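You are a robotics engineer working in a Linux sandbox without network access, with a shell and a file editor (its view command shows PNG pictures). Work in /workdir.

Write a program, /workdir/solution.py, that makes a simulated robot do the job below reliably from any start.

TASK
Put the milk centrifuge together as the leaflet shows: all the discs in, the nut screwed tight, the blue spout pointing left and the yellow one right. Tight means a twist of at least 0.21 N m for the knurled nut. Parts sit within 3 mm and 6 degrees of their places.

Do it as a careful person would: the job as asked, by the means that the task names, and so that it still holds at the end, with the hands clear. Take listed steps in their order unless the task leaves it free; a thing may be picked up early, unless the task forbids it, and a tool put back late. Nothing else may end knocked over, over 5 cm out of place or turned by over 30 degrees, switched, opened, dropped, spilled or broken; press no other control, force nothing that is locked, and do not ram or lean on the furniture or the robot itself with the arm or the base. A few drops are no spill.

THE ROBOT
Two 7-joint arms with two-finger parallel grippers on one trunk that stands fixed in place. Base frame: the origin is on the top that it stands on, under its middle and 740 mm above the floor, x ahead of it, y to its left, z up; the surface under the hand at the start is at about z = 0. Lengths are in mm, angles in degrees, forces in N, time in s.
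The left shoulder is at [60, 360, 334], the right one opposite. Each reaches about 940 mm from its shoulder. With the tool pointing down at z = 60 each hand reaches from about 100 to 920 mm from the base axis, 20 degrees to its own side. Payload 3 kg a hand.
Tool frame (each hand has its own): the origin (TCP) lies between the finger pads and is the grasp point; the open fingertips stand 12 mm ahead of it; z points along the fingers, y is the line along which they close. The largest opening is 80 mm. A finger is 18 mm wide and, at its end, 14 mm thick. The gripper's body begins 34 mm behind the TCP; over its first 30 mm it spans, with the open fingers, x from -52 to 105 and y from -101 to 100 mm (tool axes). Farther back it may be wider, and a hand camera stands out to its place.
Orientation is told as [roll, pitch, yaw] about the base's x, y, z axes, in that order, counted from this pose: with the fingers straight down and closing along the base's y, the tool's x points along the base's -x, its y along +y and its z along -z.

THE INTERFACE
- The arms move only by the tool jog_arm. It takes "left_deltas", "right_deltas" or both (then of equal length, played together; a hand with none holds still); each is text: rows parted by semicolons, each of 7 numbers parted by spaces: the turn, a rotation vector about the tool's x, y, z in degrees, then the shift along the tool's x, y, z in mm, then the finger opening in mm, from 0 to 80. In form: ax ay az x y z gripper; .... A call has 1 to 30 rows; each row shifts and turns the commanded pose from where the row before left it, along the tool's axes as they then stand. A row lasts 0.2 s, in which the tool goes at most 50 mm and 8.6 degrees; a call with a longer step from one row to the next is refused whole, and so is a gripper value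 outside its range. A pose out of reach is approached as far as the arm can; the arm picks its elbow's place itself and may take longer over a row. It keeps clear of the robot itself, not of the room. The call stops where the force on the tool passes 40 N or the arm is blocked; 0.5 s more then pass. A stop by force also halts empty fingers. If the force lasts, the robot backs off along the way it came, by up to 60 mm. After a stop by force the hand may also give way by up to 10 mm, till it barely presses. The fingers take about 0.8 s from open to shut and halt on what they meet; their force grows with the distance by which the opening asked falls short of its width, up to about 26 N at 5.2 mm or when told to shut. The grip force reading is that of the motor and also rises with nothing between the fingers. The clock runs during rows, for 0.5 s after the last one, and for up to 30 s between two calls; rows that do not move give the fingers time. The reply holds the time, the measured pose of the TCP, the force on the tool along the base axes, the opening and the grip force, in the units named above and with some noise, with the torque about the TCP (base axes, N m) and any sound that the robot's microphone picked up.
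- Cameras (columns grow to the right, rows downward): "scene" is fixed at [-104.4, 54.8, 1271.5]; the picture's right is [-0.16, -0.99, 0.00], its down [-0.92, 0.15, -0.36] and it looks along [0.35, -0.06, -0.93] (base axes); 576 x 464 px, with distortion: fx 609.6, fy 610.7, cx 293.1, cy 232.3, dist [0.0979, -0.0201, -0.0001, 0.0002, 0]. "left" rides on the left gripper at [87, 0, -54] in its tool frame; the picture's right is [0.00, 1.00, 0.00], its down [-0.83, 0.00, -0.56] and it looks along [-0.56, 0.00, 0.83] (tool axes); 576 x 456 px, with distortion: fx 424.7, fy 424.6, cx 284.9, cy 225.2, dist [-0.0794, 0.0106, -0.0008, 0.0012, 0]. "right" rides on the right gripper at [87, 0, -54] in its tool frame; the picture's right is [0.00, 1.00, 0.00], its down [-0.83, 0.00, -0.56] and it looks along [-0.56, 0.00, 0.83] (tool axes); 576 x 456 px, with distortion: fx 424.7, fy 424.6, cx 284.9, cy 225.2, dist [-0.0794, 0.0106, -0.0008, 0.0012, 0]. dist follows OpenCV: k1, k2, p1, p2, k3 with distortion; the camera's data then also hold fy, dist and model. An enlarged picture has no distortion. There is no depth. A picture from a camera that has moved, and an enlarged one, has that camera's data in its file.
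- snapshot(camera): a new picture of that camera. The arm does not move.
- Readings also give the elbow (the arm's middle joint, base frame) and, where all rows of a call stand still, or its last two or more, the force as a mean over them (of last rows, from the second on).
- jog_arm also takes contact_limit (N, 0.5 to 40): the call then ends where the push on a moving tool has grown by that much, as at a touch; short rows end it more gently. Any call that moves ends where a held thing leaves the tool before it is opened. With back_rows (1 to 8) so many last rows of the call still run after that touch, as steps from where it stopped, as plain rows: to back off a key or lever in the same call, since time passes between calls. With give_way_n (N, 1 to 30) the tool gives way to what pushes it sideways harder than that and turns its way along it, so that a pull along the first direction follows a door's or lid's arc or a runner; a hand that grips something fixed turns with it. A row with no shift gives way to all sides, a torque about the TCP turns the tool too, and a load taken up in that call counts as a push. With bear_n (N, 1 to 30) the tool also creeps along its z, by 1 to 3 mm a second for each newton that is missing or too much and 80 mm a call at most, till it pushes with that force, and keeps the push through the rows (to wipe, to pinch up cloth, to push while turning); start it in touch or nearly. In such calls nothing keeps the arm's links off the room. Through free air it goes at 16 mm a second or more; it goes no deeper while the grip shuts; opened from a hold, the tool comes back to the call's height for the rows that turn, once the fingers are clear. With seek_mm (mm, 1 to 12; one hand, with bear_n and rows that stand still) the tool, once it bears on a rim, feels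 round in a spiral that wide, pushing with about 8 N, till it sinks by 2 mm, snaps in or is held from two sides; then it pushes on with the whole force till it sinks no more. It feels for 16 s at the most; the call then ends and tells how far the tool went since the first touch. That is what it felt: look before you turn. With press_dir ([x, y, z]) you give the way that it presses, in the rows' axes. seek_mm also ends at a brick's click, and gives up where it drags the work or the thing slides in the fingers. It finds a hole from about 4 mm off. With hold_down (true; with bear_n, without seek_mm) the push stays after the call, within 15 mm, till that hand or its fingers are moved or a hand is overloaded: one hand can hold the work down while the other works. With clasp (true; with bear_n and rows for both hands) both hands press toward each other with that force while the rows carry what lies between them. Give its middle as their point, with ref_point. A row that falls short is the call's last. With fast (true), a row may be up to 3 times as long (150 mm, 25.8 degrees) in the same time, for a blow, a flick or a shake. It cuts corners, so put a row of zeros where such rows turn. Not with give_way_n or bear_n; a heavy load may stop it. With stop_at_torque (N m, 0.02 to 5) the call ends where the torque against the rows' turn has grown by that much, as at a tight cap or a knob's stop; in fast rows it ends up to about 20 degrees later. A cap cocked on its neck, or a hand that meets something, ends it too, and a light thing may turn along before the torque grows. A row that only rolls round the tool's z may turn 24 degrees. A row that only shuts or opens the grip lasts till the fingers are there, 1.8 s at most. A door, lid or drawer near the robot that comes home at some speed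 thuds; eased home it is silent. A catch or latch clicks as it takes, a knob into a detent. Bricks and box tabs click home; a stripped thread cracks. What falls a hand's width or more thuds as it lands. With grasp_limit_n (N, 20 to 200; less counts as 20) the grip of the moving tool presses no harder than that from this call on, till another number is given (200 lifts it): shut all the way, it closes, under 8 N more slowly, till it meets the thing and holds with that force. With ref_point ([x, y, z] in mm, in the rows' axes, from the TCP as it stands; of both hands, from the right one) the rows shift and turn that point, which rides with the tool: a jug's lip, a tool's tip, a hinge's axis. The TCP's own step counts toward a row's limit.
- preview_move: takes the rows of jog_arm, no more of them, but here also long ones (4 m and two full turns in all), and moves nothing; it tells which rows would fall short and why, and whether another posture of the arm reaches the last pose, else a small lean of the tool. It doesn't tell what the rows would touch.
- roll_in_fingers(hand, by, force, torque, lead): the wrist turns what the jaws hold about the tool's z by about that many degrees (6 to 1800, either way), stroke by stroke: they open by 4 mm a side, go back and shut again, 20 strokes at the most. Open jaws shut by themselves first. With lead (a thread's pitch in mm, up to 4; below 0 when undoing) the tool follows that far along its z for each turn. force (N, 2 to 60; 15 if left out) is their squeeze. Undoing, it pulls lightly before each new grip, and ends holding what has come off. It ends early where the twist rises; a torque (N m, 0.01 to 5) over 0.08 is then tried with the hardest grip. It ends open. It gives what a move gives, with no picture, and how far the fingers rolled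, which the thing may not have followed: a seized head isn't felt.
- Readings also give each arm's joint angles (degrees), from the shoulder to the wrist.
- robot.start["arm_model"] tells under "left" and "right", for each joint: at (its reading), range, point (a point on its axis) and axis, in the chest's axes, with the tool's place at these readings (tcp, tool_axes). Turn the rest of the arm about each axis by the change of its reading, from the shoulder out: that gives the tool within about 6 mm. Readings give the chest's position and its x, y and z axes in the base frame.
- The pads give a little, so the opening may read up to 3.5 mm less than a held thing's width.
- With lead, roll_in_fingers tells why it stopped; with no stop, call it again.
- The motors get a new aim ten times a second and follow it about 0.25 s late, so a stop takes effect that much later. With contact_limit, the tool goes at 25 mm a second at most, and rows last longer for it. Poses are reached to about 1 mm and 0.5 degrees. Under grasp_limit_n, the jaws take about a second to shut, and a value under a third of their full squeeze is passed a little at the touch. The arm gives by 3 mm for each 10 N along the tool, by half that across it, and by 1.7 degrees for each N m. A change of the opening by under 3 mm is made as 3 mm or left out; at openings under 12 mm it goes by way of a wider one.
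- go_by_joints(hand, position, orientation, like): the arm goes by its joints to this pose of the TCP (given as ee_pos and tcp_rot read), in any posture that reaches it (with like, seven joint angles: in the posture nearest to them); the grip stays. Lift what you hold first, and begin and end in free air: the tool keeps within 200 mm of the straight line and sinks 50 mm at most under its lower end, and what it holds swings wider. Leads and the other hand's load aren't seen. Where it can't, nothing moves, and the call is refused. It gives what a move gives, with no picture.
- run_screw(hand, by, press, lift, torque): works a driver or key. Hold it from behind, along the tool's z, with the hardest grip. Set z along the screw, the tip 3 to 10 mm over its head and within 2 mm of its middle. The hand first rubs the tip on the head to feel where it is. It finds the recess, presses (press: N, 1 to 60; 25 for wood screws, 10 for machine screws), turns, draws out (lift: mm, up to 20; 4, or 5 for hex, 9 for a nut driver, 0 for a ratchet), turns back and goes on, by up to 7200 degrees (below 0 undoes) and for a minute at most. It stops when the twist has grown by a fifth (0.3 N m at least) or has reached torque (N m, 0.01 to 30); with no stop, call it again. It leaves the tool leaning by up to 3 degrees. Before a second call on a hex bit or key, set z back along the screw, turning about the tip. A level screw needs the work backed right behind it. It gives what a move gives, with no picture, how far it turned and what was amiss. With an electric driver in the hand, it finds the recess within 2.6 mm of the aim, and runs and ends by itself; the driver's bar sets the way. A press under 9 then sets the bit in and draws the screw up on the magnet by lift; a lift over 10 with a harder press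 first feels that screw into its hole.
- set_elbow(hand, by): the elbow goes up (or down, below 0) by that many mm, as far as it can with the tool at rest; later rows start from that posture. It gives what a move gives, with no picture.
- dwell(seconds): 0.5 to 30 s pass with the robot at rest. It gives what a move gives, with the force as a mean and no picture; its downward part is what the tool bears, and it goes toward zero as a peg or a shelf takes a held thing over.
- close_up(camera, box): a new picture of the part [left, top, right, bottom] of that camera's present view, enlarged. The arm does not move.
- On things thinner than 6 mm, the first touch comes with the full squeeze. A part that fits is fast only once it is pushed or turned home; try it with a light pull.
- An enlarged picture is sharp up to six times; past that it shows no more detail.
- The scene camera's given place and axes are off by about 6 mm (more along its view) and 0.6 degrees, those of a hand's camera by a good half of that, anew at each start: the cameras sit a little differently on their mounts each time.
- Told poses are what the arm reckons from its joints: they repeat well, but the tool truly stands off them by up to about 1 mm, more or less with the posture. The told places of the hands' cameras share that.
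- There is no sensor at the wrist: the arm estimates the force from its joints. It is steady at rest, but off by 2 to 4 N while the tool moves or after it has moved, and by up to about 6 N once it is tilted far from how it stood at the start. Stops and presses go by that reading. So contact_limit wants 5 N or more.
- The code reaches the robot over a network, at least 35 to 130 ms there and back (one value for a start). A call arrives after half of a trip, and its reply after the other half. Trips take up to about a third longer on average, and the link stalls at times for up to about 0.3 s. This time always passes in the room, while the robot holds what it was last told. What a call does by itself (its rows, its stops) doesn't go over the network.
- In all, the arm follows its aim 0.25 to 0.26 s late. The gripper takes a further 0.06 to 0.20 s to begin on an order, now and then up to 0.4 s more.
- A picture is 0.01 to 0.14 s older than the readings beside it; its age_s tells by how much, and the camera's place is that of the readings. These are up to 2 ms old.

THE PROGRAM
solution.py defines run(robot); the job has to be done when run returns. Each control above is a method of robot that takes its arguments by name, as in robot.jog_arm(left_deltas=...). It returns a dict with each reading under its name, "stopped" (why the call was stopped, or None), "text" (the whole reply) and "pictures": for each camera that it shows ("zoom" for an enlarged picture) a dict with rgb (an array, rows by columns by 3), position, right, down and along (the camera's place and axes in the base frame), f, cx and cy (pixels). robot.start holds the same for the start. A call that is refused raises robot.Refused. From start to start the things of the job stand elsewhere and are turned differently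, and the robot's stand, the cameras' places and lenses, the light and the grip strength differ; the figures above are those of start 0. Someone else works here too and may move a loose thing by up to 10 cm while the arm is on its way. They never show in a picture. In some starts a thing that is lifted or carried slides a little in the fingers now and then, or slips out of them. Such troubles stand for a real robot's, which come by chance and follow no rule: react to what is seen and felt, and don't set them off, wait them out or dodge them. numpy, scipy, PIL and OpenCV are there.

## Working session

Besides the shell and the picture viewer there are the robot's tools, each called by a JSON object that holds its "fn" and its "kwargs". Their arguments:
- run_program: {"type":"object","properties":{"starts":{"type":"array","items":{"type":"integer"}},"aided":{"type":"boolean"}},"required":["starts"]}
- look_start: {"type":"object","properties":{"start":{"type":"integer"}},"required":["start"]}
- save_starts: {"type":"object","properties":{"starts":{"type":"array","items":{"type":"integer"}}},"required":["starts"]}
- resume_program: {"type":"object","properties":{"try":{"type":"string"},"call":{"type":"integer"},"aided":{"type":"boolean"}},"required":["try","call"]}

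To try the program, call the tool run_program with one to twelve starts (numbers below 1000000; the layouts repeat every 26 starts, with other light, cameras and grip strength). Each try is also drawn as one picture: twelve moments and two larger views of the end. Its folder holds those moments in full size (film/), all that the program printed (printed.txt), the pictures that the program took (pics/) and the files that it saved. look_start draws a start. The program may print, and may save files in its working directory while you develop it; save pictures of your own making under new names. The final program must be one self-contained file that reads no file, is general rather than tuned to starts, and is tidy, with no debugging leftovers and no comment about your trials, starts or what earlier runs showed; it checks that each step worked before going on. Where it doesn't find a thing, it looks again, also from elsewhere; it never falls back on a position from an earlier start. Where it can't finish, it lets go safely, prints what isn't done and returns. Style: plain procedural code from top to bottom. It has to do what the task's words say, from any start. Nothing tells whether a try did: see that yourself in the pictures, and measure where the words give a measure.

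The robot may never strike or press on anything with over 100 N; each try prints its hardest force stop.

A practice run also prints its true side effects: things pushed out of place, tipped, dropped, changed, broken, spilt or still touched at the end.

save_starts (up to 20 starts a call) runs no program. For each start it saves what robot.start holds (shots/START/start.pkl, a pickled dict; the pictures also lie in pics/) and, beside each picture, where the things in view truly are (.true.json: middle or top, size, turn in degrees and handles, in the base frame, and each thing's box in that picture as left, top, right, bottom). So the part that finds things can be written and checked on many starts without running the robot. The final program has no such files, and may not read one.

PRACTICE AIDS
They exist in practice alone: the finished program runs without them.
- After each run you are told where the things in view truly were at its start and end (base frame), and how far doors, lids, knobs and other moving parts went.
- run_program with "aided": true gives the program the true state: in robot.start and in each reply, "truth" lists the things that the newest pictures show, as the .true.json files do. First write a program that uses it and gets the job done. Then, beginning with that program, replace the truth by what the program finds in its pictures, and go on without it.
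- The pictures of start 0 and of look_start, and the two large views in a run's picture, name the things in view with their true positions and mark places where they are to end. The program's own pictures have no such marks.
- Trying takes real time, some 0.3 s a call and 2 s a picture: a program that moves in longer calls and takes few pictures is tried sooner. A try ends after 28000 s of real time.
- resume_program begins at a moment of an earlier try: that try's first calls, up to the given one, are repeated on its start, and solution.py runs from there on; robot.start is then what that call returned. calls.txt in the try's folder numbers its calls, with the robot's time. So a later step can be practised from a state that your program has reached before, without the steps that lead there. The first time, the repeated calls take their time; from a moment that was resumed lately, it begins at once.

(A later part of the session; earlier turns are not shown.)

```bash
cd /workdir && cat src/d_vision.py src/e_survey.py
```

```text
# ---------------------------------------------------------------- seeing

def nudge(x):
    """The small motion of six numbers: a shift and a turn."""
    return pose(x[:3], spin(x[3:6]))


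def told_pose(picture):
    axes = np.column_stack([picture['right'], picture['down'], picture['along']])
    return pose(picture['position'], Rotation.from_matrix(axes).as_matrix())


def view_of(camera, picture):
    """A picture without distortion, with its edges and with the pixels that fingers leave free."""
    lens = np.array([[picture['f'], 0, picture['cx']], [0, picture.get('fy', picture['f']), picture['cy']],
                     [0, 0, 1]], float)
    rgb = np.asarray(picture['rgb'], np.float32)
    maps = cv2.initUndistortRectifyMap(lens, np.array(picture.get('dist', np.zeros(5)), float), None, lens,
                                       rgb.shape[1::-1], cv2.CV_32FC1)
    rgb = np.maximum(cv2.remap(rgb, *maps, cv2.INTER_CUBIC, borderMode=cv2.BORDER_REPLICATE), 0)
    soft = cv2.GaussianBlur(12 * np.sqrt(rgb + 8), (0, 0), 0.8)
    dx, dy = cv2.Sobel(soft, cv2.CV_32F, 1, 0, scale=1 / 8), cv2.Sobel(soft, cv2.CV_32F, 0, 1, scale=1 / 8)
    slopes = np.dstack([(dx * dx).sum(2), (dx * dy).sum(2), (dy * dy).sum(2)])
    grain = np.sqrt(np.percentile(slopes[..., 0] + slopes[..., 2], 35))
    free = np.pad(np.ones(np.array(rgb.shape[:2]) - 6, np.uint8), 3)
    # The camera's place is taken from the tool's reading, by which the hand is also moved.
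    T = pose(tool(camera)[:3, 3], (told_pose(picture) @ np.linalg.inv(now.mounts[camera]))[:3, :3])
    view = Record(camera=camera, rgb=rgb, lens=lens, tool=T, told=T @ now.mounts[camera], slopes=slopes,
                  faint=1.5 + 1.5 * grain, free=free)
    to_camera, half = np.linalg.inv(eye_of(view)) @ T, now.reading[camera + '_width'] / 2
    for side in (-1, 1):
        finger = [(x, side * (half + y), z) for x in (-11.5, 11.5)
                  for y, z in ((-1.5, 14), (16, 14), (17, -4), (27, -20), (-1.5, -20))]
        hull = cv2.convexHull(np.round(pixels(view, apply(to_camera, finger))).astype(np.int32))
        cv2.fillConvexPoly(free, hull, 0)
    return view


def eye_of(view):
    """The pose of the camera that took a view."""
    return view.told @ now.corrections[view.camera]


def pixels(view, points):
    """Where points that are given in the camera's frame show in its picture."""
    image = points @ view.lens.T
    return image[..., :2] / np.maximum(image[..., 2:], 1)


def sample(image, places):
    places = np.clip(places, -9, 9999).astype(np.float32)
    return cv2.remap(image, places.reshape(len(places), -1, 2), None, cv2.INTER_LINEAR).reshape(
        places.shape[:-1] + image.shape[2:])


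def edge_strength(view, slopes, nx, ny):
    """How surely (0 to 1) there is an edge that runs across the direction (nx, ny)."""
    across = slopes[..., 0] * nx * nx + 2 * slopes[..., 1] * nx * ny + slopes[..., 2] * ny * ny
    strength = np.sqrt(np.maximum(4 * across - 3 * (slopes[..., 0] + slopes[..., 2]), 0))
    return strength ** 2 / (strength + view.faint) / (strength + view.faint / 2)


def edges_near(view, places, normals, offsets):
    """The strongest edges along each normal: their offsets in pixels and their strengths."""
    track = places[:, None] + offsets[:, None] * normals[:, None]
    sure = edge_strength(view, sample(view.slopes, track), normals[:, :1], normals[:, 1:])
    rise = cv2.GaussianBlur((sure / (1.001 - sure)).astype(np.float32), (5, 1), 1)
    before, here, after = rise[:, :-2], rise[:, 1:-1], rise[:, 2:]
    peak = (here > before) & (here >= after) & (sample(view.free, track[:, 1:-1]) > 0)
    where = offsets[1:-1] + 0.25 * (after - before) / np.maximum(2 * here - before - after, 1e-6)
    weight = np.where(peak, here / (1 + here), 0)
    best = np.argsort(-weight, 1)[:, :8]
    return np.take_along_axis(np.where(peak, where, 0), best, 1), np.take_along_axis(weight, best, 1)


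def seen_edges(view, part, T, covers):
    """The edge points of a part (posed in the camera's frame) that show, with their normals."""
    eye = np.linalg.inv(T)[:3, 3]
    points, directions = outline(part, eye)
    for cover, C in covers:
        to_cover = np.linalg.inv(C) @ eye_of(view)
        seen = ~hidden(cover, apply(to_cover @ T, points), to_cover[:3, 3])
        points, directions = points[seen], directions[seen]
    if len(points) == 0:
        return points, points[:, :2]
    places = pixels(view, apply(T, points))
    along = unit(pixels(view, apply(T, points + 0.1 * directions)) - places)
    seen = sample(view.free, places) > 0
    return points[seen], along[seen, ::-1] * (1, -1)


def match(views, part, placing, spread, covers=()):
    """Lays a part's edges over those of the views.

    placing(x, view) is the part's pose in the view's camera frame for the unknowns x, which lie
    about as far from zero as spread says. Covers (part, pose) may hide it. Gives x and the share
    of the edges that the pictures bear out.
    """
    spread = np.array(spread, float)
    x, support = np.zeros(len(spread)), 0.0
    for share, blurs in ((1, (2.5, 1.5)), (0.25, (1.5, 1.0, 0.7)), (0.03, (0.7, 0.6))):
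        sights = []
        for view in views:
            points, normals = seen_edges(view, part, placing(x, view), covers)
            if len(points) > 10:
                places = [pixels(view, apply(placing(x + step, view), points))
                          for step in np.vstack([0 * x, np.diag(spread) / 50])]
                slope = ((np.array(places[1:]) - places[0]) * normals).sum(-1).T * 50
                sights.append((view, places[0], normals, slope))
        if not sights:
            return x, 0.0
        slope = np.vstack([sight[3] for sight in sights], dtype=np.float32)
        reach = int(min(2 * share * np.median(length(slope)), 60)) + 5
        offsets = np.arange(-reach, reach + 0.1, 0.5, dtype=np.float32)
        where, weight = map(np.vstack, zip(*(edges_near(*sight[:3], offsets) for sight in sights)))
        rows = np.arange(len(slope))
        tries = share * now.dice.normal(size=(1500 if share > 0.1 else 20, len(x)))
        tries[0] = 0
        for blur in blurs:
            pull, target = np.zeros((2, len(rows), len(offsets)), np.float32)
            for place, strength in zip(where.T[..., None], weight.T[..., None]):
                near = strength * np.exp(-0.5 * ((offsets - place) / blur) ** 2)
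                pull, target = np.maximum(near, pull), np.where(near > pull, place, target)
            pull[:, [0, -1]] = 0
            for _ in range(4):
                bins = np.clip(np.float32(2 * tries) @ slope.T + 2 * reach + 0.5, 0, len(offsets) - 1).astype(np.int16)
                supports = pull[rows, bins].mean(1)
                order = np.argsort(0.004 * length(tries + x / spread) ** 2 - supports)[:40]
                best, support, bins = tries[order[0]], supports[order[0]], bins[order]
                weighted = (150 / len(rows) * pull[rows, bins])[..., None] * slope
                tries = np.linalg.solve(
                    np.swapaxes(weighted, 1, 2) @ slope + np.eye(len(x)),
                    ((weighted * target[rows, bins][..., None]).sum(1) - x / spread)[..., None])[..., 0]
        x = x + best * spread
    return x, support


def locate(views, name, guess, spread, covers=(), axes=np.eye(3), pivot=np.zeros(3)):
    """A part's pose near the guess, and how well the views bear it out.

    The spread holds three shifts and three turns, along the axes and about the pivot, a point in
    the part's own frame.
    """
    free = np.flatnonzero(spread)
    frame = pose(apply(guess, pivot), axes)

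    def moved(x):
        return frame @ nudge(x @ np.eye(6)[free]) @ np.linalg.inv(frame) @ guess

    x, support = match(views, PARTS[name], lambda x, view: np.linalg.inv(eye_of(view)) @ moved(x),
                       np.array(spread)[free], covers)
    return moved(x), support


# ---------------------------------------------------------------- finding things on the table

# Colours relative to the table top, as logarithms: red to green, blue to green, brightness.
COLOURS = [('grey', 0, 0, -0.2), ('grey', 0.03, -0.05, 0.5), ('black', 0.02, 0.02, -0.85),
           ('red', 0.6, -0.22, -0.1), ('red', 1.1, -0.15, -0.3), ('gold', 0.26, -0.72, -0.2),
           ('wood', 0.25, -0.36, 0), ('blue', -0.33, 0.31, -0.1), ('green', -0.28, -0.24, -0.25)]
CELL, CHART_CORNER, CHART_SIZE = 2.0, np.array([40.0, -860.0]), (390, 860)


def table_colour(views):
    return np.median(np.vstack([view.rgb[::8, ::8].reshape(-1, 3) for view in views]), 0)


def colour_mask(view, colour):
    """255 where a view has that colour; what is narrow and darker than its surroundings counts as dark."""
    if not hasattr(view, 'colours'):
        c = np.log((cv2.blur(view.rgb, (2, 2)) + 4) / (now.table[view.camera] + 4))
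        c = np.dstack([c[..., 0] - c[..., 1], c[..., 2] - c[..., 1], c.mean(2)])
        distances = [length((c - np.float32(known[1:])) * np.float32((1, 1, 0.35))) for known in COLOURS]
        view.colours = np.argmin(distances, 0).astype(np.uint8)
        around = cv2.morphologyEx(c[..., 2], cv2.MORPH_CLOSE, np.ones((35, 35)))
        view.dark = (c[..., 2] < np.minimum(around - 0.16, 0)) & (length(c[..., :2]) < 0.3)
    if colour == 'dark':
        return view.dark * np.uint8(255)
    return np.array([255 * (known[0] == colour) for known in COLOURS], np.uint8)[view.colours]


def edge_mask(view, direction):
    """How surely (0 to 255) an edge of about that direction in the picture lies at or next to each pixel."""
    if not hasattr(view, 'edges'):
        view.edges = [cv2.dilate(np.uint8(255 * edge_strength(view, view.slopes, -dy, dx)), np.ones((3, 3)))
                      for dx, dy, _ in heading(np.arange(0, 180, 15))]
    return view.edges[round(np.degrees(np.arctan2(direction[1], direction[0])) / 15) % 12]


def chart(views, points, mask):
    """For each place on the table: the mean of mask(view, index) at the points, set out from there."""
    total = np.zeros(CHART_SIZE[::-1] + (2,), np.float32)
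    for view in views:
        eye = eye_of(view)
        rays = np.array([(u, v, 1) for u in (0, view.free.shape[1]) for v in (0, view.free.shape[0])])
        rays = rays @ np.linalg.inv(view.lens).T @ eye[:3, :3].T
        cells = (eye[:2, 3] + rays[:, :2] * eye[2, 3] / np.maximum(-rays[:, 2:], 0.2) - CHART_CORNER) / CELL
        low, high = np.clip([cells.min(0), cells.max(0)], 0, CHART_SIZE).astype(int)
        free = 255 * view.free
        for index, point in enumerate(points if np.all(high > low) else ()):
            origin = point + [*(CHART_CORNER + CELL * low), 0] - eye[:3, 3]
            warp = view.lens @ eye[:3, :3].T @ np.column_stack([CELL * X, CELL * Y, origin])
            total[low[1]:high[1], low[0]:high[0]] += cv2.warpPerspective(
                cv2.merge([mask(view, index) & free, free]), warp, tuple(map(int, high - low)),
                flags=cv2.WARP_INVERSE_MAP | cv2.INTER_LINEAR)
    return total[..., 0] / np.maximum(total[..., 1], 0.8 * 255 * len(points) + 1)


def colour_chart(views, colour, points):
    masks = {id(view): colour_mask(view, colour) for view in views}
    return chart(views, points, lambda view, _: masks[id(view)])


def colour_share(views, colour, T, points):
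    """How many of these points of a thing with that pose show in that colour, from 0 to 1."""
    right = seen = 0
    for view in views:
        places = pixels(view, apply(np.linalg.inv(eye_of(view)) @ T, points))
        right += (sample(colour_mask(view, colour), places) / 255 * sample(view.free, places)).sum()
        seen += sample(view.free, places).sum()
    return right / max(seen, 1)


def rests(name):
    """The poses in which a part rests on the table or on its peg, but for its place and its turn."""
    return [np.eye(4)] + [FLAT] * (name == 'tap') + [pose(ON_PEG * Z)] * ('disc' in name)


def landings(name):
    """Further poses, in which it may lie on or against something after a fall."""
    if name == 'tap':
        return [PROPPED] + [pose(lift * Z, turn(0, slope)) @ T for T, lift, slope in (
            (FLAT, 11, 18), (FLAT, 12, -18), (FLAT, 22, 0), (PROPPED, 7, 10), (PROPPED, 12, 0))]
    return [pose(height * Z) for height in (12, 30)] + [
        pose((8 + PARTS[name].radius * tilt / 60) * Z, spin(tilt * heading(angle)))
        for tilt in (15, 30) for angle in range(0, 360, 45)]


def laid(name, R):
    """The pose in which a part with those axes touches the table, with its middle over the origin."""
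    part = PARTS[name]
    return pose([*(-part.height / 2 * R[:2, 2]), -(part.skin @ R[2]).min()], R)


def tumbles(name):
    """Further poses, on its side or upside down."""
    return [laid(name, turn(2, yaw) @ turn(0, tilt))
            for tilt in TUMBLES.get(name, ()) for yaw in (range(0, 360, 15) if tilt < 180 else [0])]


def at_rest(name, T):
    return any(abs(T[2, 3] - rest[2, 3]) < 3 and length(T[2, :3] - rest[2, :3]) < 0.06 for rest in rests(name))


def proposals(views, name, poses):
    """Places for these poses at which the views show something like that part, best first."""
    part, found = PARTS[name], []
    if name == 'tap':
        poses = [pose(0 * Z, turn(2, yaw)) @ T for T in poses for yaw in range(0, 360 if tilt_of(T) else 180, 12)]
    for T in poses:
        points, directions = outline(part, apply(np.linalg.inv(T), (0.1, 0, 450)))
        chosen = np.abs(directions @ T[2, :3]) < 0.55
        if 'spout' in name:
            chosen &= length(points[:, :2]) < part.radius + 0.1
        chosen = now.dice.permutation(np.flatnonzero(chosen))[:45]
        points, directions = apply(T, points[chosen]), directions[chosen] @ T[:3, :3].T
        score = chart(views, points, lambda view, index: edge_mask(view, directions[index] @ view.told[:3, :3]))
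        score *= np.minimum(colour_chart(views, part.colour, apply(T, part.patch)) + 0.3, 1)
        tops = np.argwhere((score == cv2.dilate(score, np.ones((9, 9)))) & (score > 0.15))
        found += [(score[j, i], pose([*(CHART_CORNER + CELL * np.array([i, j])), 0]) @ T) for j, i in tops]
    return [T for _, T in sorted(found, key=lambda item: -item[0])]


def showing(views, name, T):
    """The views that show a good share of the part."""
    part = PARTS[name]
    rim = np.vstack([part.radius * heading(np.arange(0, 360, 30)) + z * Z for z in (0, part.height)])
    return [view for view in views
            if sample(view.free, pixels(view, apply(np.linalg.inv(eye_of(view)) @ T, rim))).mean() > 0.6]


def spout_yaw(views, name, T):
    """The way that a spout points, roughly, from its colour."""
    tube = PARTS[name].bars[0]
    top = apply(tube.pose, [(x, y, tube.half[2]) for x in (-10, 0, 10, 20) for y in (-8, 0, 8)])
    yaws = np.arange(0, 360, 3)
    shares = [colour_share(views, PARTS[name].colour, T @ pose(0 * Z, turn(2, yaw)), top) for yaw in yaws]
    return yaws[np.argmax(sum(np.roll(shares, k) for k in range(-2, 3)))]


def tower_near(T):
    """The machine and the wide parts on it, if they may hide something with that pose."""
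    return [(PARTS[thing.name], thing.pose) for thing in now.stack
            if PARTS[thing.name].radius > 40 and apart(T, thing.pose) < 180]


def handicap(name, T):
    """How much better an unusual pose must be borne out; the wide parts look much alike both ways up."""
    if at_rest(name, T):
        return 0
    if name == 'tap' or not lying(T):
        return 0.08
    return 0.14 if T[2, 2] < -0.9 and PARTS[name].radius > 30 else 0.04


def examine(views, name, guess):
    """A thing of that name near the guess, with a score for how well the views bear it out."""
    views = showing(views, name, guess)
    part = PARTS[name]
    if 'spout' in name and views:
        guess = guess @ pose(0 * Z, turn(2, spout_yaw(views, name, guess)))
    spread = [2, 2, 0, 0, 0, 5 if part.bars or lying(guess) else 0]
    if not at_rest(name, guess):
        spread[:5] = 3, 3, 6, 7, 7
    elif 'disc' in name and guess[2, 3] < ON_PEG - 5:
        spread[2:5] = 2.5, 7, 7
    T, support = locate(views, name, guess, spread, tower_near(guess), pivot=part.height / 2 * Z)
    if name == 'tap' and lying(T):
        support *= 1.3  # on its side, it merges with its shadow
    share = max((colour_share([view], part.colour, T, part.patch) for view in views), default=0)
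    doubts = sum(other.name == name and apart(other.pose, T) < 15 for other in now.mistaken)
    score = (support * min(share + 0.3, 1) - handicap(name, guess)) * 0.75 ** doubts
    return Record(name=name, pose=T, support=support, score=score)


def middle_of(thing):
    return apply(thing.pose, PARTS[thing.name].height / 2 * Z)[:2]


def overlaps(thing, others):
    return any(length(middle_of(other) - middle_of(thing))
               < 0.8 * max(PARTS[thing.name].radius, PARTS[other.name].radius, 25) for other in others)


def find(views, names, stances, near=None):
    """As many of the named things as the views show besides the known ones, anywhere or near a place."""
    options = []
    for name, stance in product(dict.fromkeys(names), stances):
        tried = []
        for T in proposals(views, name, stance(name)):
            guess = Record(name=name, pose=T)
            fresh = all(apart(T, other) > 8 or length((T - other)[2] * (7, 0, 0, 1)) > 5 for other in tried)
            if fresh and (near is None or length(middle_of(guess) - near) < 50) and could_be(guess):
                tried.append(T)
                options.append(examine(views, name, T))
            if len(tried) == 2 * names.count(name) + 4:
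                break
    found = []
    for thing in sorted(options, key=lambda thing: -thing.score):
        wanted = names.count(thing.name) > sum(other.name == thing.name for other in found)
        if wanted and thing.score > 0.22 and not overlaps(thing, found) and could_be(thing):
            found.append(thing)
    return found


def in_the_open(T):
    """Whether a place lies on the free part of the table."""
    behind, along, _ = apply(np.linalg.inv(now.leaflet), T[:3, 3])
    ahead, aside, _ = T[:3, 3] - now.machine[:3, 3]
    return (behind < 0 or abs(along) > 210) and ahead < 500 and abs(aside) < 640 and apart(T, now.machine) > 65


def could_be(thing):
    """Whether there is room for a thing where it seems to be."""
    if not in_the_open(thing.pose) or thing.pose[2, 3] < -5 or overlaps(thing, now.loose):
        return False
    fixed = np.vstack([now.fixtures, ROBOT_POSTS - (0, 0, 12, 0, 0)])
    if thing.name == 'tap':
        return room_gap(apply(thing.pose, np.arange(4, 80, 10)[:, None] * Z), 4, fixed - (0, 0, 4, 0, 0)) > 0
    skin = apply(thing.pose, PARTS[thing.name].skin)
    return not lying(thing.pose) or room_gap(skin, -8, fixed) > 0 and all(
        post_gaps(skin, -2, posts_of(other)) > 0 for other in now.loose)
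```

```bash
cd /workdir && cat src/f_motion.py src/g_task.py
```

```text
# ---------------------------------------------------------------- moving

class Setback(Exception):
    """A step did not go as it should."""


def call(control, **arguments):
    reply = getattr(now.robot, control)(**arguments)
    now.reading.update(reply)
    note_reply(control, arguments, reply)
    return reply


def joints(hand):
    return np.array(now.reading[hand + '_joint angles'], float)


def tool(hand):
    R = Rotation.from_euler('xyz', now.reading[hand + '_tcp_rot'], degrees=True).as_matrix()
    return pose(now.reading[hand + '_ee_pos'] + now.offsets[hand], R @ DOWN)


def width(hand):
    return now.reading[hand + '_width']


def look(hand):
    return view_of(hand, call('snapshot', camera=hand)['pictures'][hand])


def rows_to(hand, goal, step):
    """Rows that lead the tool straight to the goal."""
    start = tool(hand)
    shift, swing = goal[:3, 3] - start[:3, 3], spin_of(start[:3, :3].T @ goal[:3, :3])
    count = int(max(length(shift) / step, length(swing) / min(step, 7))) + 1
    return [[*swing / count, *shift / count @ start[:3, :3] @ spin(swing * k / count), now.opening[hand]]
            for k in range(count)]


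def as_deltas(hand, rows):
    return {hand + '_deltas': ';'.join(' '.join('%.3f' % v for v in row) for row in rows)}


def play(hand, rows, **options):
    """Runs the rows; gives why they were stopped, or None."""
    for first in range(0, len(rows), 30):
        stopped = call('jog_arm', **as_deltas(hand, rows[first:first + 30]), **options)['stopped']
        if stopped:
            return stopped
    return None


def still(hand, count):
    return [[0, 0, 0, 0, 0, 0, now.opening[hand]]] * count


def jog(hand, goal, step=30, **options):
    return play(hand, rows_to(hand, goal, step), **options)


def reaches(hand, goal):
    """Whether the tool can go straight there."""
    return 'short' not in now.robot.preview_move(**as_deltas(hand, rows_to(hand, goal, 30)))['text']


def settle(hand, goal, within=0.6):
    """Brings the tool to the goal as exactly as the arm can."""
    for attempt in range(7):
        stopped = jog(hand, goal, 20)
        allowed = within if attempt < 3 else 0.4 * attempt
        if apart(tool(hand), goal) < allowed and abs(tool(hand) - goal)[2, 3] < 1.5:
            return
        if stopped:
            break
    raise Setback('the %s hand does not get where it should' % hand)


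def lower(hand, goal, gently):
    """Lowers the tool to the goal or until it touches, for the last few mm gently."""
    for _ in range(3):
        height = tool(hand)[2, 3]
        stopped = height > goal[2, 3] + gently + 1 and jog(hand, raised(goal, gently), 3, contact_limit=9)
        stopped = stopped or jog(hand, goal, 1, contact_limit=6)
        note('   lower', (stopped or '')[:60], tool(hand)[2, 3] - goal[2, 3])
        if not stopped or tool(hand)[2, 3] < goal[2, 3] + gently + 1 or tool(hand)[2, 3] > height - 1:
            return


def set_fingers(hand, opening):
    now.opening[hand] = opening
    play(hand, still(hand, 3))


def posts_of(thing):
    """Upright posts that cover a thing; under the tank on the machine there is room."""
    part = PARTS[thing.name]
    corners = np.vstack([part.profile, (part.profile + np.roll(part.profile, 1, 0)) / 2])
    posts = [(0, 0, r, z) for r, z in corners if lying(thing.pose)
             or not np.any((corners[:, 0] >= r) & (corners[:, 1] >= z) & (corners.sum(1) > r + z))]
    posts += [(piece.pose[0, 3] + k * piece.half[0], 0, 1.3 * piece.half[1] + piece.coat,
               piece.corners[:, 2].max() + piece.coat) for piece in part.bars for k in (-0.8, -0.4, 0, 0.4, 0.8)]
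    posts = np.array(posts, float)
    tops = apply(thing.pose, posts[:, [0, 1, 3]])
    posts = np.column_stack([tops[:, :2], posts[:, 2], tops[:, 2] + posts[:, 2] * length(thing.pose[:2, 2])])
    return standing(posts, thing.pose[2, 3] + 9) if thing.name == 'tank' and thing.pose[2, 3] > 150 else standing(posts)


def obstacles(without=()):
    things = [thing for thing in now.loose + now.stack if not any(thing is other for other in without)]
    return np.vstack([now.fixtures] + [posts_of(thing) for thing in things])


def load_balls(name, grip):
    """Balls in the tool's frame round a part that is held with that pose."""
    part = PARTS[name]
    rims = [max(part.radius - 8, 0) * heading(np.arange(0, 360, 36)) + z * Z for z in (10, part.height - 6)]
    points = apply(grip, np.vstack(rims + [piece.corners for piece in part.bars]))
    return np.column_stack([points, np.full(len(points), 12)])


def riding(hand):
    """Balls round the fingers and what they hold."""
    if now.held and now.held.hand == hand:
        return np.vstack([finger_balls(width(hand)), load_balls(now.held.name, now.held.grip)])
    return finger_balls(width(hand))


def best_posture(hand, poses, posts, berth=0):
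    """The easiest posture for the first pose from which the arm goes on to the others.

    Gives its ease and the joint angles; the other arm is taken to be at rest.
    """
    q = postures(hand, poses[0])
    ease = -0.06 * np.abs(q[:, [0, 2, 4]]).sum(1) - 0.01 * np.abs(q - joints(hand)).sum(1)
    worst, here = np.full(len(q), 99.0), q
    for T in poses:
        options = postures(hand, T)
        if len(options) == 0 or len(q) == 0:
            return -np.inf, None
        steps = length(here[:, None] - options)
        here = options[steps.argmin(1)]
        gap = gaps(hand, here, np.zeros((0, 4)), posts, RESTING)
        room = np.maximum(3 * (gap[:, 1] - berth) + 3, 2 + (gap[:, 1] - berth) / 3)
        worst = np.minimum.reduce([worst, slack(here), gap[:, 0] - 2.5, room, 3 * gap[:, 2], 70 - steps.min(1)])
    ease = np.where(worst > 1, ease + 20 * np.log(np.clip(worst, 1, 20)), -np.inf)
    return ease.max(), q[ease.argmax()]


def swing(hand, q, splits=2):
    """One move by the joints; where the robot finds no way it is tried in halves."""
    T = tool_at(hand, q)
    angles = Rotation.from_matrix(T[:3, :3] @ DOWN).as_euler('xyz', degrees=True)
    try:
        reply = call('go_by_joints', hand=hand, position=T[:3, 3].tolist(), orientation=angles.tolist(),
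                     like=q.tolist())
    except now.robot.Refused:
        note('refused', hand, joints(hand), q)
        if splits == 0:
            note(now.robot.preview_move(**as_deltas(hand, rows_to(hand, T, 30)))['text'])
            return np.abs(joints(hand) - q).max() < 25 and reaches(hand, T) and not jog(hand, T, 20)
        return swing(hand, (joints(hand) + q) / 2, splits - 1) and swing(hand, q, splits - 1)
    if reply['stopped']:
        raise Setback('the %s arm was stopped on its way: %s' % (hand, reply['stopped']))
    return True


def travel(hand, q, alone=True):
    """Takes the arm to that posture, clear of everything; if alone, with the other one out of the way."""
    if alone:
        rest(OTHER[hand])
    for _ in range(3):
        route = way(hand, q, riding(hand), obstacles())
        if route and all(swing(hand, piece) for goal in route for piece in pieces(hand, joints(hand), goal)):
            return
    raise Setback('the %s arm finds no way' % hand)


def rest(hand):
    if np.abs(joints(hand) - RESTING).max() > 12:
        travel(hand, RESTING, False)


# ---------------------------------------------------------------- getting to know the place

def look_down(hand, place, distance, slant=0):
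    """A view of a place on the table from above, or None if the hand cannot get there."""
    options, aimed = [], apply(now.mounts[hand], distance * Z)
    for yaw in range(-180, 180, 30):
        R = pointing(yaw, 34 - slant)
        T = pose([*place, 0] - R @ aimed, R)
        ease, q = best_posture(hand, [T], obstacles(), 25)
        sight = np.linspace([*place, 0], (T @ now.mounts[hand])[:3, 3], 12)[2:]
        options.append((ease - 0.15 * abs(yaw), min(post_gaps(sight, 40, obstacles(now.loose)), 0), q))
    for ease, _, q in sorted(options, key=lambda option: -option[0] - option[1])[:2]:
        if ease > -20:
            with suppress(Setback):
                travel(hand, q)
                return look(hand)
    return None


def find_machine():
    for hand, y in (('left', 0), ('right', -100), ('left', 200), ('right', -300)):
        view = look_down(hand, (320, y), 520)
        if view is not None:
            now.table[hand] = table_colour([view])
            for T in proposals([view], 'machine', rests('machine'))[:3]:
                T, support = locate([view], 'machine', T, (3, 3, 4, 0, 0, 0))
                if support > 0.2 and colour_share([view], 'green', T, PARTS['machine'].patch) > 0.5:
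                    return raised(T, -T[2, 3])
    raise Setback('the machine is not to be seen')


def look_round(hand, lift):
    """Views of the machine with the hand turned about over it."""
    facing = np.degrees(np.arctan2(*(now.machine[:3, 3] - MIRROR[hand] @ SHOULDER)[1::-1]))
    views = []
    for choices in ([(330, 0, 20), (300, 0, 25), (300, 30, 20), (300, -30, 20)],
                    [(235, yaw, 0) for yaw in (-105, -90, -70, -50)],
                    [(235, 0, 0)],
                    [(235, yaw, 0) for yaw in (105, 90, 70, 50)]):
        for height, yaw, pitch in choices:
            T = pose(now.machine[:3, 3] + (height + lift) * Z, pointing(facing + yaw, pitch))
            ease, q = best_posture(hand, [T], obstacles())
            if ease > 5:
                travel(hand, q)
                views.append(look(hand))
                break
    return views


def calibrate(hand):
    """Finds how the hand's camera sits, and makes both arms agree on the machine's place."""
    views, spread = look_round(hand, 0), np.array([3, 3, 3, 0.3, 0.3, 0.3, 3, 3])
    sightings = [np.linalg.inv(eye_of(view)) @ locate([view], 'machine', now.machine, (6, 6, 4, 0, 0, 0))[0]
                 for view in views]

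    def seen_from(x, view):
        return np.linalg.inv(view.told @ nudge(x)) @ pose(now.machine[:3, 3] + [x[6], x[7], 0])

    def misfits(x):
        return np.hstack([x / spread] + [apply(seen_from(x, view) - T, 72 * Z) for view, T in zip(views, sightings)])

    rough = least_squares(misfits, 0 * spread, loss='soft_l1').x
    fine, support = match(views, PARTS['machine'], lambda x, view: seen_from(rough + x, view), spread)
    x = rough + fine
    note('calibrated', hand, len(views), x, support, now.machine[:2, 3] + x[6:])
    if len(views) < 3 or support < 0.25:
        raise Setback('the %s camera could not be calibrated' % hand)
    now.corrections[hand] = nudge(x)
    if hand == HANDS[0]:
        now.machine[:2, 3] += x[6:]
    else:
        now.offsets[hand][:2] -= x[6:]
    return views


def machine_yaw(views):
    """The way that the machine is turned, from the bolts in its foot."""
    yaws = np.arange(-30, 30.1, 0.5)
    bright = np.zeros(len(yaws))
    for view in views:
        bolts = now.machine[:3, 3] + 62 * heading(yaws[:, None] + (45, 135, 225, 315)) + 12 * Z
        places = pixels(view, apply(np.linalg.inv(eye_of(view)), bolts))
        red = cv2.GaussianBlur(view.rgb[..., 0] * view.free, (0, 0), 2)
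        bright += sample(red, places).sum(1)
    return yaws[bright.argmax()]


def find_leaflet(views):
    """The leaflet stands somewhere along the back of the table."""
    guesses = [pose(now.machine[:3, 3] + (297, aside, 0)) for aside in range(-225, 226, 25)]
    T, support = max((locate(views, 'leaflet', guess, (12, 10, 0, 0, 0, 2)) for guess in guesses),
                     key=lambda fit: fit[1])
    note('machine yaw', yaw_of(now.machine), 'leaflet', T[:2, 3], yaw_of(T), support)
    if support < 0.15:
        raise Setback('the leaflet is not to be seen')
    return T


def box(T, low, high):
    """The six planes (normal, distance) round a box."""
    normals = np.vstack([T[:3, :3].T, -T[:3, :3].T])
    return np.column_stack([normals, np.concatenate([high, -np.array(low)]) + normals @ T[:3, 3]])


def wooden_things(views):
    """The solids and posts of the peg board and of the block."""
    wood = (colour_chart(views, 'wood', np.array([10 * Z])) > 0.5).astype(np.uint8)
    wood = cv2.morphologyEx(wood, cv2.MORPH_OPEN, np.ones((3, 3)))
    solids, posts = [], []
    for contour in cv2.findContours(wood, cv2.RETR_EXTERNAL, cv2.CHAIN_APPROX_NONE)[0]:
        middle, size, yaw = cv2.minAreaRect(contour)
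        T, half = pose([*(CHART_CORNER + CELL * np.array(middle)), 0], turn(2, yaw)), CELL * np.array(size) / 2
        if half.min() > 18 and in_the_open(T):
            note('wood', T[:2, 3], 2 * half, yaw)
            solids.append(box(T, [*-half, -50], [*half, 10]))
            counts = np.maximum(np.round(half / 41), 1)
            posts += [(*apply(T, (x, y, 0))[:2], 17, 36) for x in 82 * (np.arange(counts[0]) - counts[0] / 2 + 0.5)
                      for y in 82 * (np.arange(counts[1]) - counts[1] / 2 + 0.5)]
    return solids, posts


def survey():
    """Calibrates the cameras, and finds the machine, the parts and all that is in the way."""
    walls = [np.array([[-1.0, 0, 0, -835]]), np.array([[0.0, 1, 0, -600]])]
    now.solids = walls + [box(np.eye(4), (560, -600, 0), (860, 600, 290))]
    now.fixtures = standing([(310, y, 90, 170) for y in (-200, -100, 0, 100)])
    for hand in HANDS:
        jog(hand, raised(tool(hand), np.clip(450 - tool(hand)[2, 3], 0, 150)))
    now.machine = find_machine()
    x, y, _ = now.machine[:3, 3]
    walls[1][0, 3] = y - 700
    now.fixtures = standing([(x, y, 70, 85), (x, y, 10, 160)])
    views, near_views = [], []
    for hand, side in zip(HANDS, (1, -1)):
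        near_views += calibrate(hand)
        own = [look_down(hand, (ahead, y + side * aside), 520)
               for ahead, aside in ((290, 150), (560, 150), (560, 430), (290, 430))]
        own = [view for view in own if view is not None]
        now.table[hand] = table_colour(own or near_views[-3:])
        views += own
    now.machine[:3, :3] = turn(2, machine_yaw(near_views))
    now.leaflet = find_leaflet(views)
    face = PARTS['leaflet'].bars[0].pose
    tent = np.vstack([box(now.leaflet, (-3, -213, 0), (200, 213, 272)),
                      box(now.leaflet @ face, (-200, -300, -300), (200, 300, 3))[2]])
    solids, pegs = wooden_things(views)
    now.solids = walls + [tent] + solids
    body = [(0, 0, 70, 12), (0, 0, 54, 72), (-48, -18, 17, 55), (-48, 0, 17, 55), (-48, 18, 17, 55)]
    cord = [(60 + 15 * k, 0, 9, top) for k, top in enumerate((32, 30, 24, 14, 10, 10, 10))]
    now.fixtures = standing([(*apply(now.machine, (a, b, 0))[:2], r, top) for a, b, r, top in body + cord] + pegs)
    now.stack = [Record(name='machine', pose=now.machine)]
    now.loose = find(views, ORDER, [rests])
    note('found', [(thing.name, *thing.pose[:3, 3].round().tolist(), round(float(thing.score), 2)) for thing in now.loose])
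```

```bash
cd /workdir && sed -n 1,280p src/h_pick.py
```

```text
# ---------------------------------------------------------------- keeping track of the loose parts

def missing():
    """The names of the parts whose whereabouts are not known."""
    names = list(ORDER)
    for thing in now.stack[1:] + now.loose + ([now.held] if now.held else []):
        names.remove(thing.name)
    return names


def forget(thing):
    now.loose = [other for other in now.loose if other is not thing]


def lose(thing, why):
    """Notes that a thing is not where it was taken to be."""
    forget(thing)
    now.mistaken.append(thing)
    now.hints = [thing.pose[:2, 3]]
    raise Setback(why)


def look_at(place, distance, slant=0):
    """A list with a view of the place by either hand; it is empty if neither gets there."""
    hand = 'left' if place[1] > 0 else 'right'
    view = look_down(hand, place, distance, slant) or look_down(OTHER[hand], place, distance, slant)
    return [view] if view else []


def by_its_tube(views, T):
    """The blue spout's pose: its ring is the same both ways round, but its tube slopes toward the foot."""
    def support(T):
        return locate(views, 'tube', T, (0.5, 0.5, 0.5, 0, 0, 2), [(PARTS['blue spout'], T)])[1] + 0.02 * T[2, 2]

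    return max(T, T @ pose(49.7 * Z, turn(0, 180)), key=support)


def search(hints):
    """Looks for the missing parts, first where the hints say and then all over the table.

    What shows from above must also show from the side, which tells as well which way up it lies.
    A faint sighting counts only if there is no better one.
    """
    y, stances, faint = now.machine[1, 3], [rests, landings, tumbles], []
    around = [hint + 130 * heading(angle)[:2] for hint in hints for angle in (0, 90, 180, 270)]
    all_over = [(ahead, y + aside) for aside in (-480, -240, 0, 240, 480) for ahead in (250, 520)]
    for place in [*hints, *around, *all_over]:
        if not missing():
            return
        views = look_at(place, 430)
        for thing in find(views, 3 * missing(), stances):
            if thing.name in missing() and could_be(thing) and not overlaps(thing, faint):
                middle = middle_of(thing)
                closer = look_at(middle, 230 + 2 * PARTS[thing.name].radius, 30) or look_at(middle, 400, 25)
                note('search', np.array(place), missing(), len(closer), thing.name, thing.pose[:3, 3], round(tilt_of(thing.pose)), thing.score)
                for found in find(views + closer, [thing.name], stances, middle):
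                    if found.name == 'blue spout':
                        found.pose = by_its_tube(closer, found.pose)
                    note('   search gives', found.pose[:3, 3], round(tilt_of(found.pose)), found.score)
                    (now.loose if found.score > 0.34 else faint).append(found)
    for thing in sorted(faint, key=lambda thing: -thing.score):
        if thing.name in missing() and could_be(thing):
            now.loose.append(thing)
    now.mistaken = []


def review(hand, thing):
    """Makes sure that a thing and its neighbours still are where they were; says whether they are."""
    view = look_down(hand, thing.pose[:2, 3], 430)
    moved = []
    for other in now.loose if view else ():
        if apart(other.pose, thing.pose) < 170 + PARTS[other.name].radius and showing([view], other.name, other.pose):
            seen = examine([view], other.name, other.pose)
            note('   review', other.name, seen.support, apart(seen.pose, other.pose))
            if seen.support < 0.2 or apart(seen.pose, other.pose) > 6:
                note('moved?', other.name, other.pose[:3, 3], seen.pose[:3, 3], seen.support)
                moved.append(other)
    for other in moved:
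        forget(other)
    if moved:
        search([other.pose[:2, 3] for other in moved])
    for other in moved:
        again = [new for new in now.loose if new.name == other.name and length((new.pose - other.pose)[:3, 3]) < 5]
        if not again:
            return False
        forget(again[0])
        now.loose.append(other)
    return True


def measure(view, thing, spread):
    """Measures a loose thing anew from close by."""
    part = PARTS[thing.name]
    swivel, rise, lean = 3 * bool(part.bars or lying(thing.pose)), 1, 1.5 * (thing.name != 'tap')
    if not at_rest(thing.name, thing.pose):
        rise, lean = 1.3 * spread, 1.5 * spread
    T, support = locate([view], thing.name, thing.pose, (spread, spread, rise, lean, lean, swivel),
                        pivot=part.height / 2 * Z)
    note('measured', thing.name, T[:3, 3], (T - thing.pose)[:3, 3], 'tilt', tilt_of(T), support)
    for height in (0, ON_PEG):
        if abs(T[2, 3] - height) < 3 and tilt_of(T) < 3.5:
            level = pose([*T[:2, 3], height], turn(2, yaw_of(T)))
            T, support = locate([view], thing.name, level, (1, 1, 0.2, 0, 0, swivel))
            note('   level', T[:3, 3], support)
    remember(view, thing.name, T)
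    if support < 0.22:
        lose(thing, 'the %s is not where it was' % thing.name)
    thing.pose = T


# ---------------------------------------------------------------- planning a grip

# The hand's pitch and its height over the grip, in the order in which they are tried.
APPROACHES = [(0, 65), (20, 65), (42, 65), (0, 25), (32, 45), (-8, 45), (-22, 45)]


def seat_of(name):
    """Where the next part of that name belongs."""
    height = HANDLING[name].seat + 3.5 * sum(thing.name == name == 'disc' for thing in now.stack)
    yaw = yaw_of(now.machine) + (-90 if name == 'yellow spout' else 90)
    return pose(now.machine[:3, 3] + height * Z, turn(2, yaw))


def on_peg(name, T):
    return name == 'disc' and T[2, 3] > ON_PEG / 2 and at_rest(name, T)


def clearance(thing):
    """How far above its grip the fingers are clear of a thing."""
    tips = 15 if 'spout' in thing.name else HANDLING[thing.name].tips
    part = PARTS[thing.name]
    return max(part.radius + 10, 25) if lying(thing.pose) else part.height + 5 - tips


def grips(thing, pitch):
    """The ways to hold a thing with the hand at that pitch.

    Each gives the tool's pose in the thing's frame, the width between the pads, and whether the
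    thing can be put into the machine with it.
    """
    name, how = thing.name, HANDLING[thing.name]
    tips = pose(-turn(1, pitch) @ (9 * np.sign(pitch), 0, -FINGER_AHEAD), pointing(0, pitch))
    if lying(thing.pose) and name != 'tap':
        yield from ((hold, span, False) for hold, span in tumbled_grips(thing, pitch) if second_grips(name, hold, span))
        return
    if lying(thing.pose):
        yield from ((hold @ tips, span, final and pitch > 40) for hold, span, final in lying_tap_grips(thing.pose))
        return
    final = {'ring': pitch > 40, 'nut': pitch == 0, 'float': pitch == 0, 'blue spout': False}.get(name, True)
    height = how.tips - 2 * on_peg(name, thing.pose)
    for side in (1, -1) if how.out else (1,):
        for yaw in range(0, 360, 90 if name == 'tap' else 15):
            T = pose(0 * Z, turn(2, yaw)) @ pose((0, side * how.out, height), turn(0, -side * how.lean)) @ tips
            if 'spout' not in name or abs(wrap(yaw + side * 90)) > 35:
                yield T, 44 if name == 'tap' and yaw % 180 else how.width, final
    if 'spout' in name:
        yield pose((84 - 0.3 * pitch, 0, 27), pointing(0, pitch)), 21, pitch > 35 or name == 'yellow spout'
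        if pitch == 0:
            yield pose((84, 0, 27), pointing(180)), 21, True


def lying_tap_grips(T):
    """Places for the fingertips on the tap's handle and stem; from the handle's side, it can be put in."""
    quarter, half = (90, -90), (0, 180)
    if T[2, 0] > 0.7:
        up, places = turn(1, 90), [((-4, 0, 75), half, 14), ((8, 0, 75), quarter, 14), ((-9, 0, 45), half, 8)]
    else:
        up, places = turn(0, -90), [((0, -6, 75), quarter, 44), ((0, -6, 55), quarter, 8), ((0, -6, 30), quarter, 8),
                                    ((14, -6, 75), half, 14), ((-14, -6, 75), half, 14)]
    for place, yaws, span in places:
        for hold in (pose(place, up @ turn(2, yaw)) for yaw in yaws):
            yield hold, span, place[2] == 75 and hold[2, 0] > 0.9


def tumbled_grips(thing, pitch):
    """Grips on a part that has fallen over: across its foot, across its two ends, or on the wall of its foot."""
    part, up = PARTS[thing.name], thing.pose[2, :3]
    outward = heading(np.degrees(np.arctan2(up[1], up[0])) + np.arange(0, 360, 15))
    if part.radius > 40 and up[2] < -0.7:
        bearings = [(46 * out + 6 * Z, side * out, 5.5) for out in outward for side in (1, -1)]
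    elif part.radius > 40 or thing.name in ('nut', 'float'):
        bearings = [((part.radius - 6) * outward[0] + part.height / 2 * Z, side * Z, part.height) for side in (1, -1)]
    else:
        widest = part.profile[part.profile[:, 0] == part.radius, 1].mean()
        bearings = [(widest * Z, out, 2 * part.radius) for out in outward]
    for point, across, span in bearings:
        down = unit(across * (across @ up) - up)
        R = np.column_stack([np.cross(across, down), across, down]) @ turn(1, pitch)
        hold = pose(point - R @ PADS, R)
        if abs(across @ up) < 0.4 and apply(np.linalg.inv(hold), part.skin)[:, 2].min() > -PALM:
            yield hold, span


def second_grips(name, first, first_span):
    """The usual grips that the other hand can take while one holds the part at that pose, best first."""
    taken, options = hand_balls(first, first_span + 10), []
    for pitch in (0, 20, 42):
        for hold, span, _ in grips(Record(name=name, pose=rests(name)[-1]), pitch):
            gap = ball_gaps(*hand_balls(hold, span + HANDLING[name].spare), *taken)
            if gap > 3:
                options.append((min(gap, 25) - 0.15 * pitch, hold, span))
    return [option[1:] for option in sorted(options, key=lambda option: -option[0])]


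def lowest(name, grip, seat):
    """The lowest height to which a held part's foot is taken; discs slide down the rest of the way."""
    if name == 'disc':
        return max(127, seat[2, 3] + 12) - np.linalg.inv(grip)[2, 3]
    return seat[2, 3] + {'ring': 1.5, 'nut': 6}.get(name, -2.5)


def placing(hand, name, grip):
    """The easiest way to bring a held part to its seat: the ease, the posture over it and the seat."""
    options, hover = [], max(posts_of(thing)[:, 3].max() for thing in now.stack) + 30
    for yaw in {'tap': (0, 180), 'blue spout': (0,), 'yellow spout': (0,)}.get(name, range(0, 360, 30)):
        seat = seat_of(name) @ pose(0 * Z, turn(2, yaw))
        heights = hover, lowest(name, grip, seat)
        poses = [raised(seat, height - seat[2, 3]) @ np.linalg.inv(grip) for height in heights]
        if name == 'nut':
            poses += [poses[1] @ pose(0 * Z, turn(2, roll)) for roll in np.linspace(0, STROKE, 6)[1:]]
        options.append((*best_posture(hand, poses, obstacles(now.stack)), seat))
    return max(options, key=lambda option: option[0])


def finger_room(T, opening, posts):
    """The gap between the open fingers at T and what stands round them."""
    balls = finger_balls(opening)
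    middles = apply(T, balls[:, :3])
    under = (middles[:, 2] - balls[:, 3]).min() + 3
    return min(room_gap(middles, balls[:, 3], posts), 10 * under if under < 0 else 99)


def pick_plans(thing, posts, final):
    """Ways to pick a thing up, best first; if final, only those with which it can be put in."""
    plans, off_the_spindle = [], OVER_SPINDLE - thing.pose[2, 3] if apart(thing.pose, now.machine) < 20 else 0
    for pitch, hover in APPROACHES:
        hover, places = max(hover, clearance(thing) + 5, off_the_spindle), {}
        for index, (hold, span, fit) in enumerate(grips(thing, pitch)):
            T, grip, opening = thing.pose @ hold, np.linalg.inv(hold), min(span + HANDLING[thing.name].spare, 80)
            room, on_the_way, over = (finger_room(raised(T, up), opening, posts) for up in (0, clearance(thing), hover))
            free = room > -4 and on_the_way > 0 and over > 4
            for hand in HANDS if free and (fit or not final) else ():
                ease, q = best_posture(hand, [raised(T, hover), T], posts)
                kind = (hand, index if PARTS[thing.name].bars else round(grip[1, 3]))
                if ease > -np.inf and kind not in places:
                    places[kind] = placing(hand, thing.name, grip)[0] if final else 50
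                if ease > -np.inf and places[kind] > -np.inf:
                    ease += 0.5 * places[kind] + 3 * min(places[kind], 0)
                    ease += 2 * min(room, 8) + 10 * min(room, 0) - 0.4 * abs(pitch) - 200 * max(abs(T[2, 1]) - 0.15, 0)
                    plans.append(Record(thing=thing, hand=hand, grip=grip, span=span, opening=opening, posture=q,
                                        ease=ease, hover=hover))
                    note(setattr(plans[-1], 'room', room) or setattr(plans[-1], 'pitch', pitch))
        if ease_of(plans) > 50:
            break
    return sorted(plans, key=lambda plan: -plan.ease)


def ease_of(plans):
    return max([plan.ease for plan in plans], default=-np.inf)


# ---------------------------------------------------------------- picking up

def empty(hand):
    return width(hand) < 0.5


def in_tool(view, name, guess, spread, covers=()):
    """A held part's pose in the tool's frame, and how well the view bears it out.

    The spread is given level along the pads, across them and downward; it turns about the pads.
    """
    across = view.tool[:3, 1]
    along = unit(np.cross(Z, across))
    axes = np.column_stack([along, across, np.cross(along, across)])
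    T, support = locate([view], name, view.tool @ guess, spread, covers, axes, apply(np.linalg.inv(guess), PADS))
    return np.linalg.inv(view.tool) @ T, support
```

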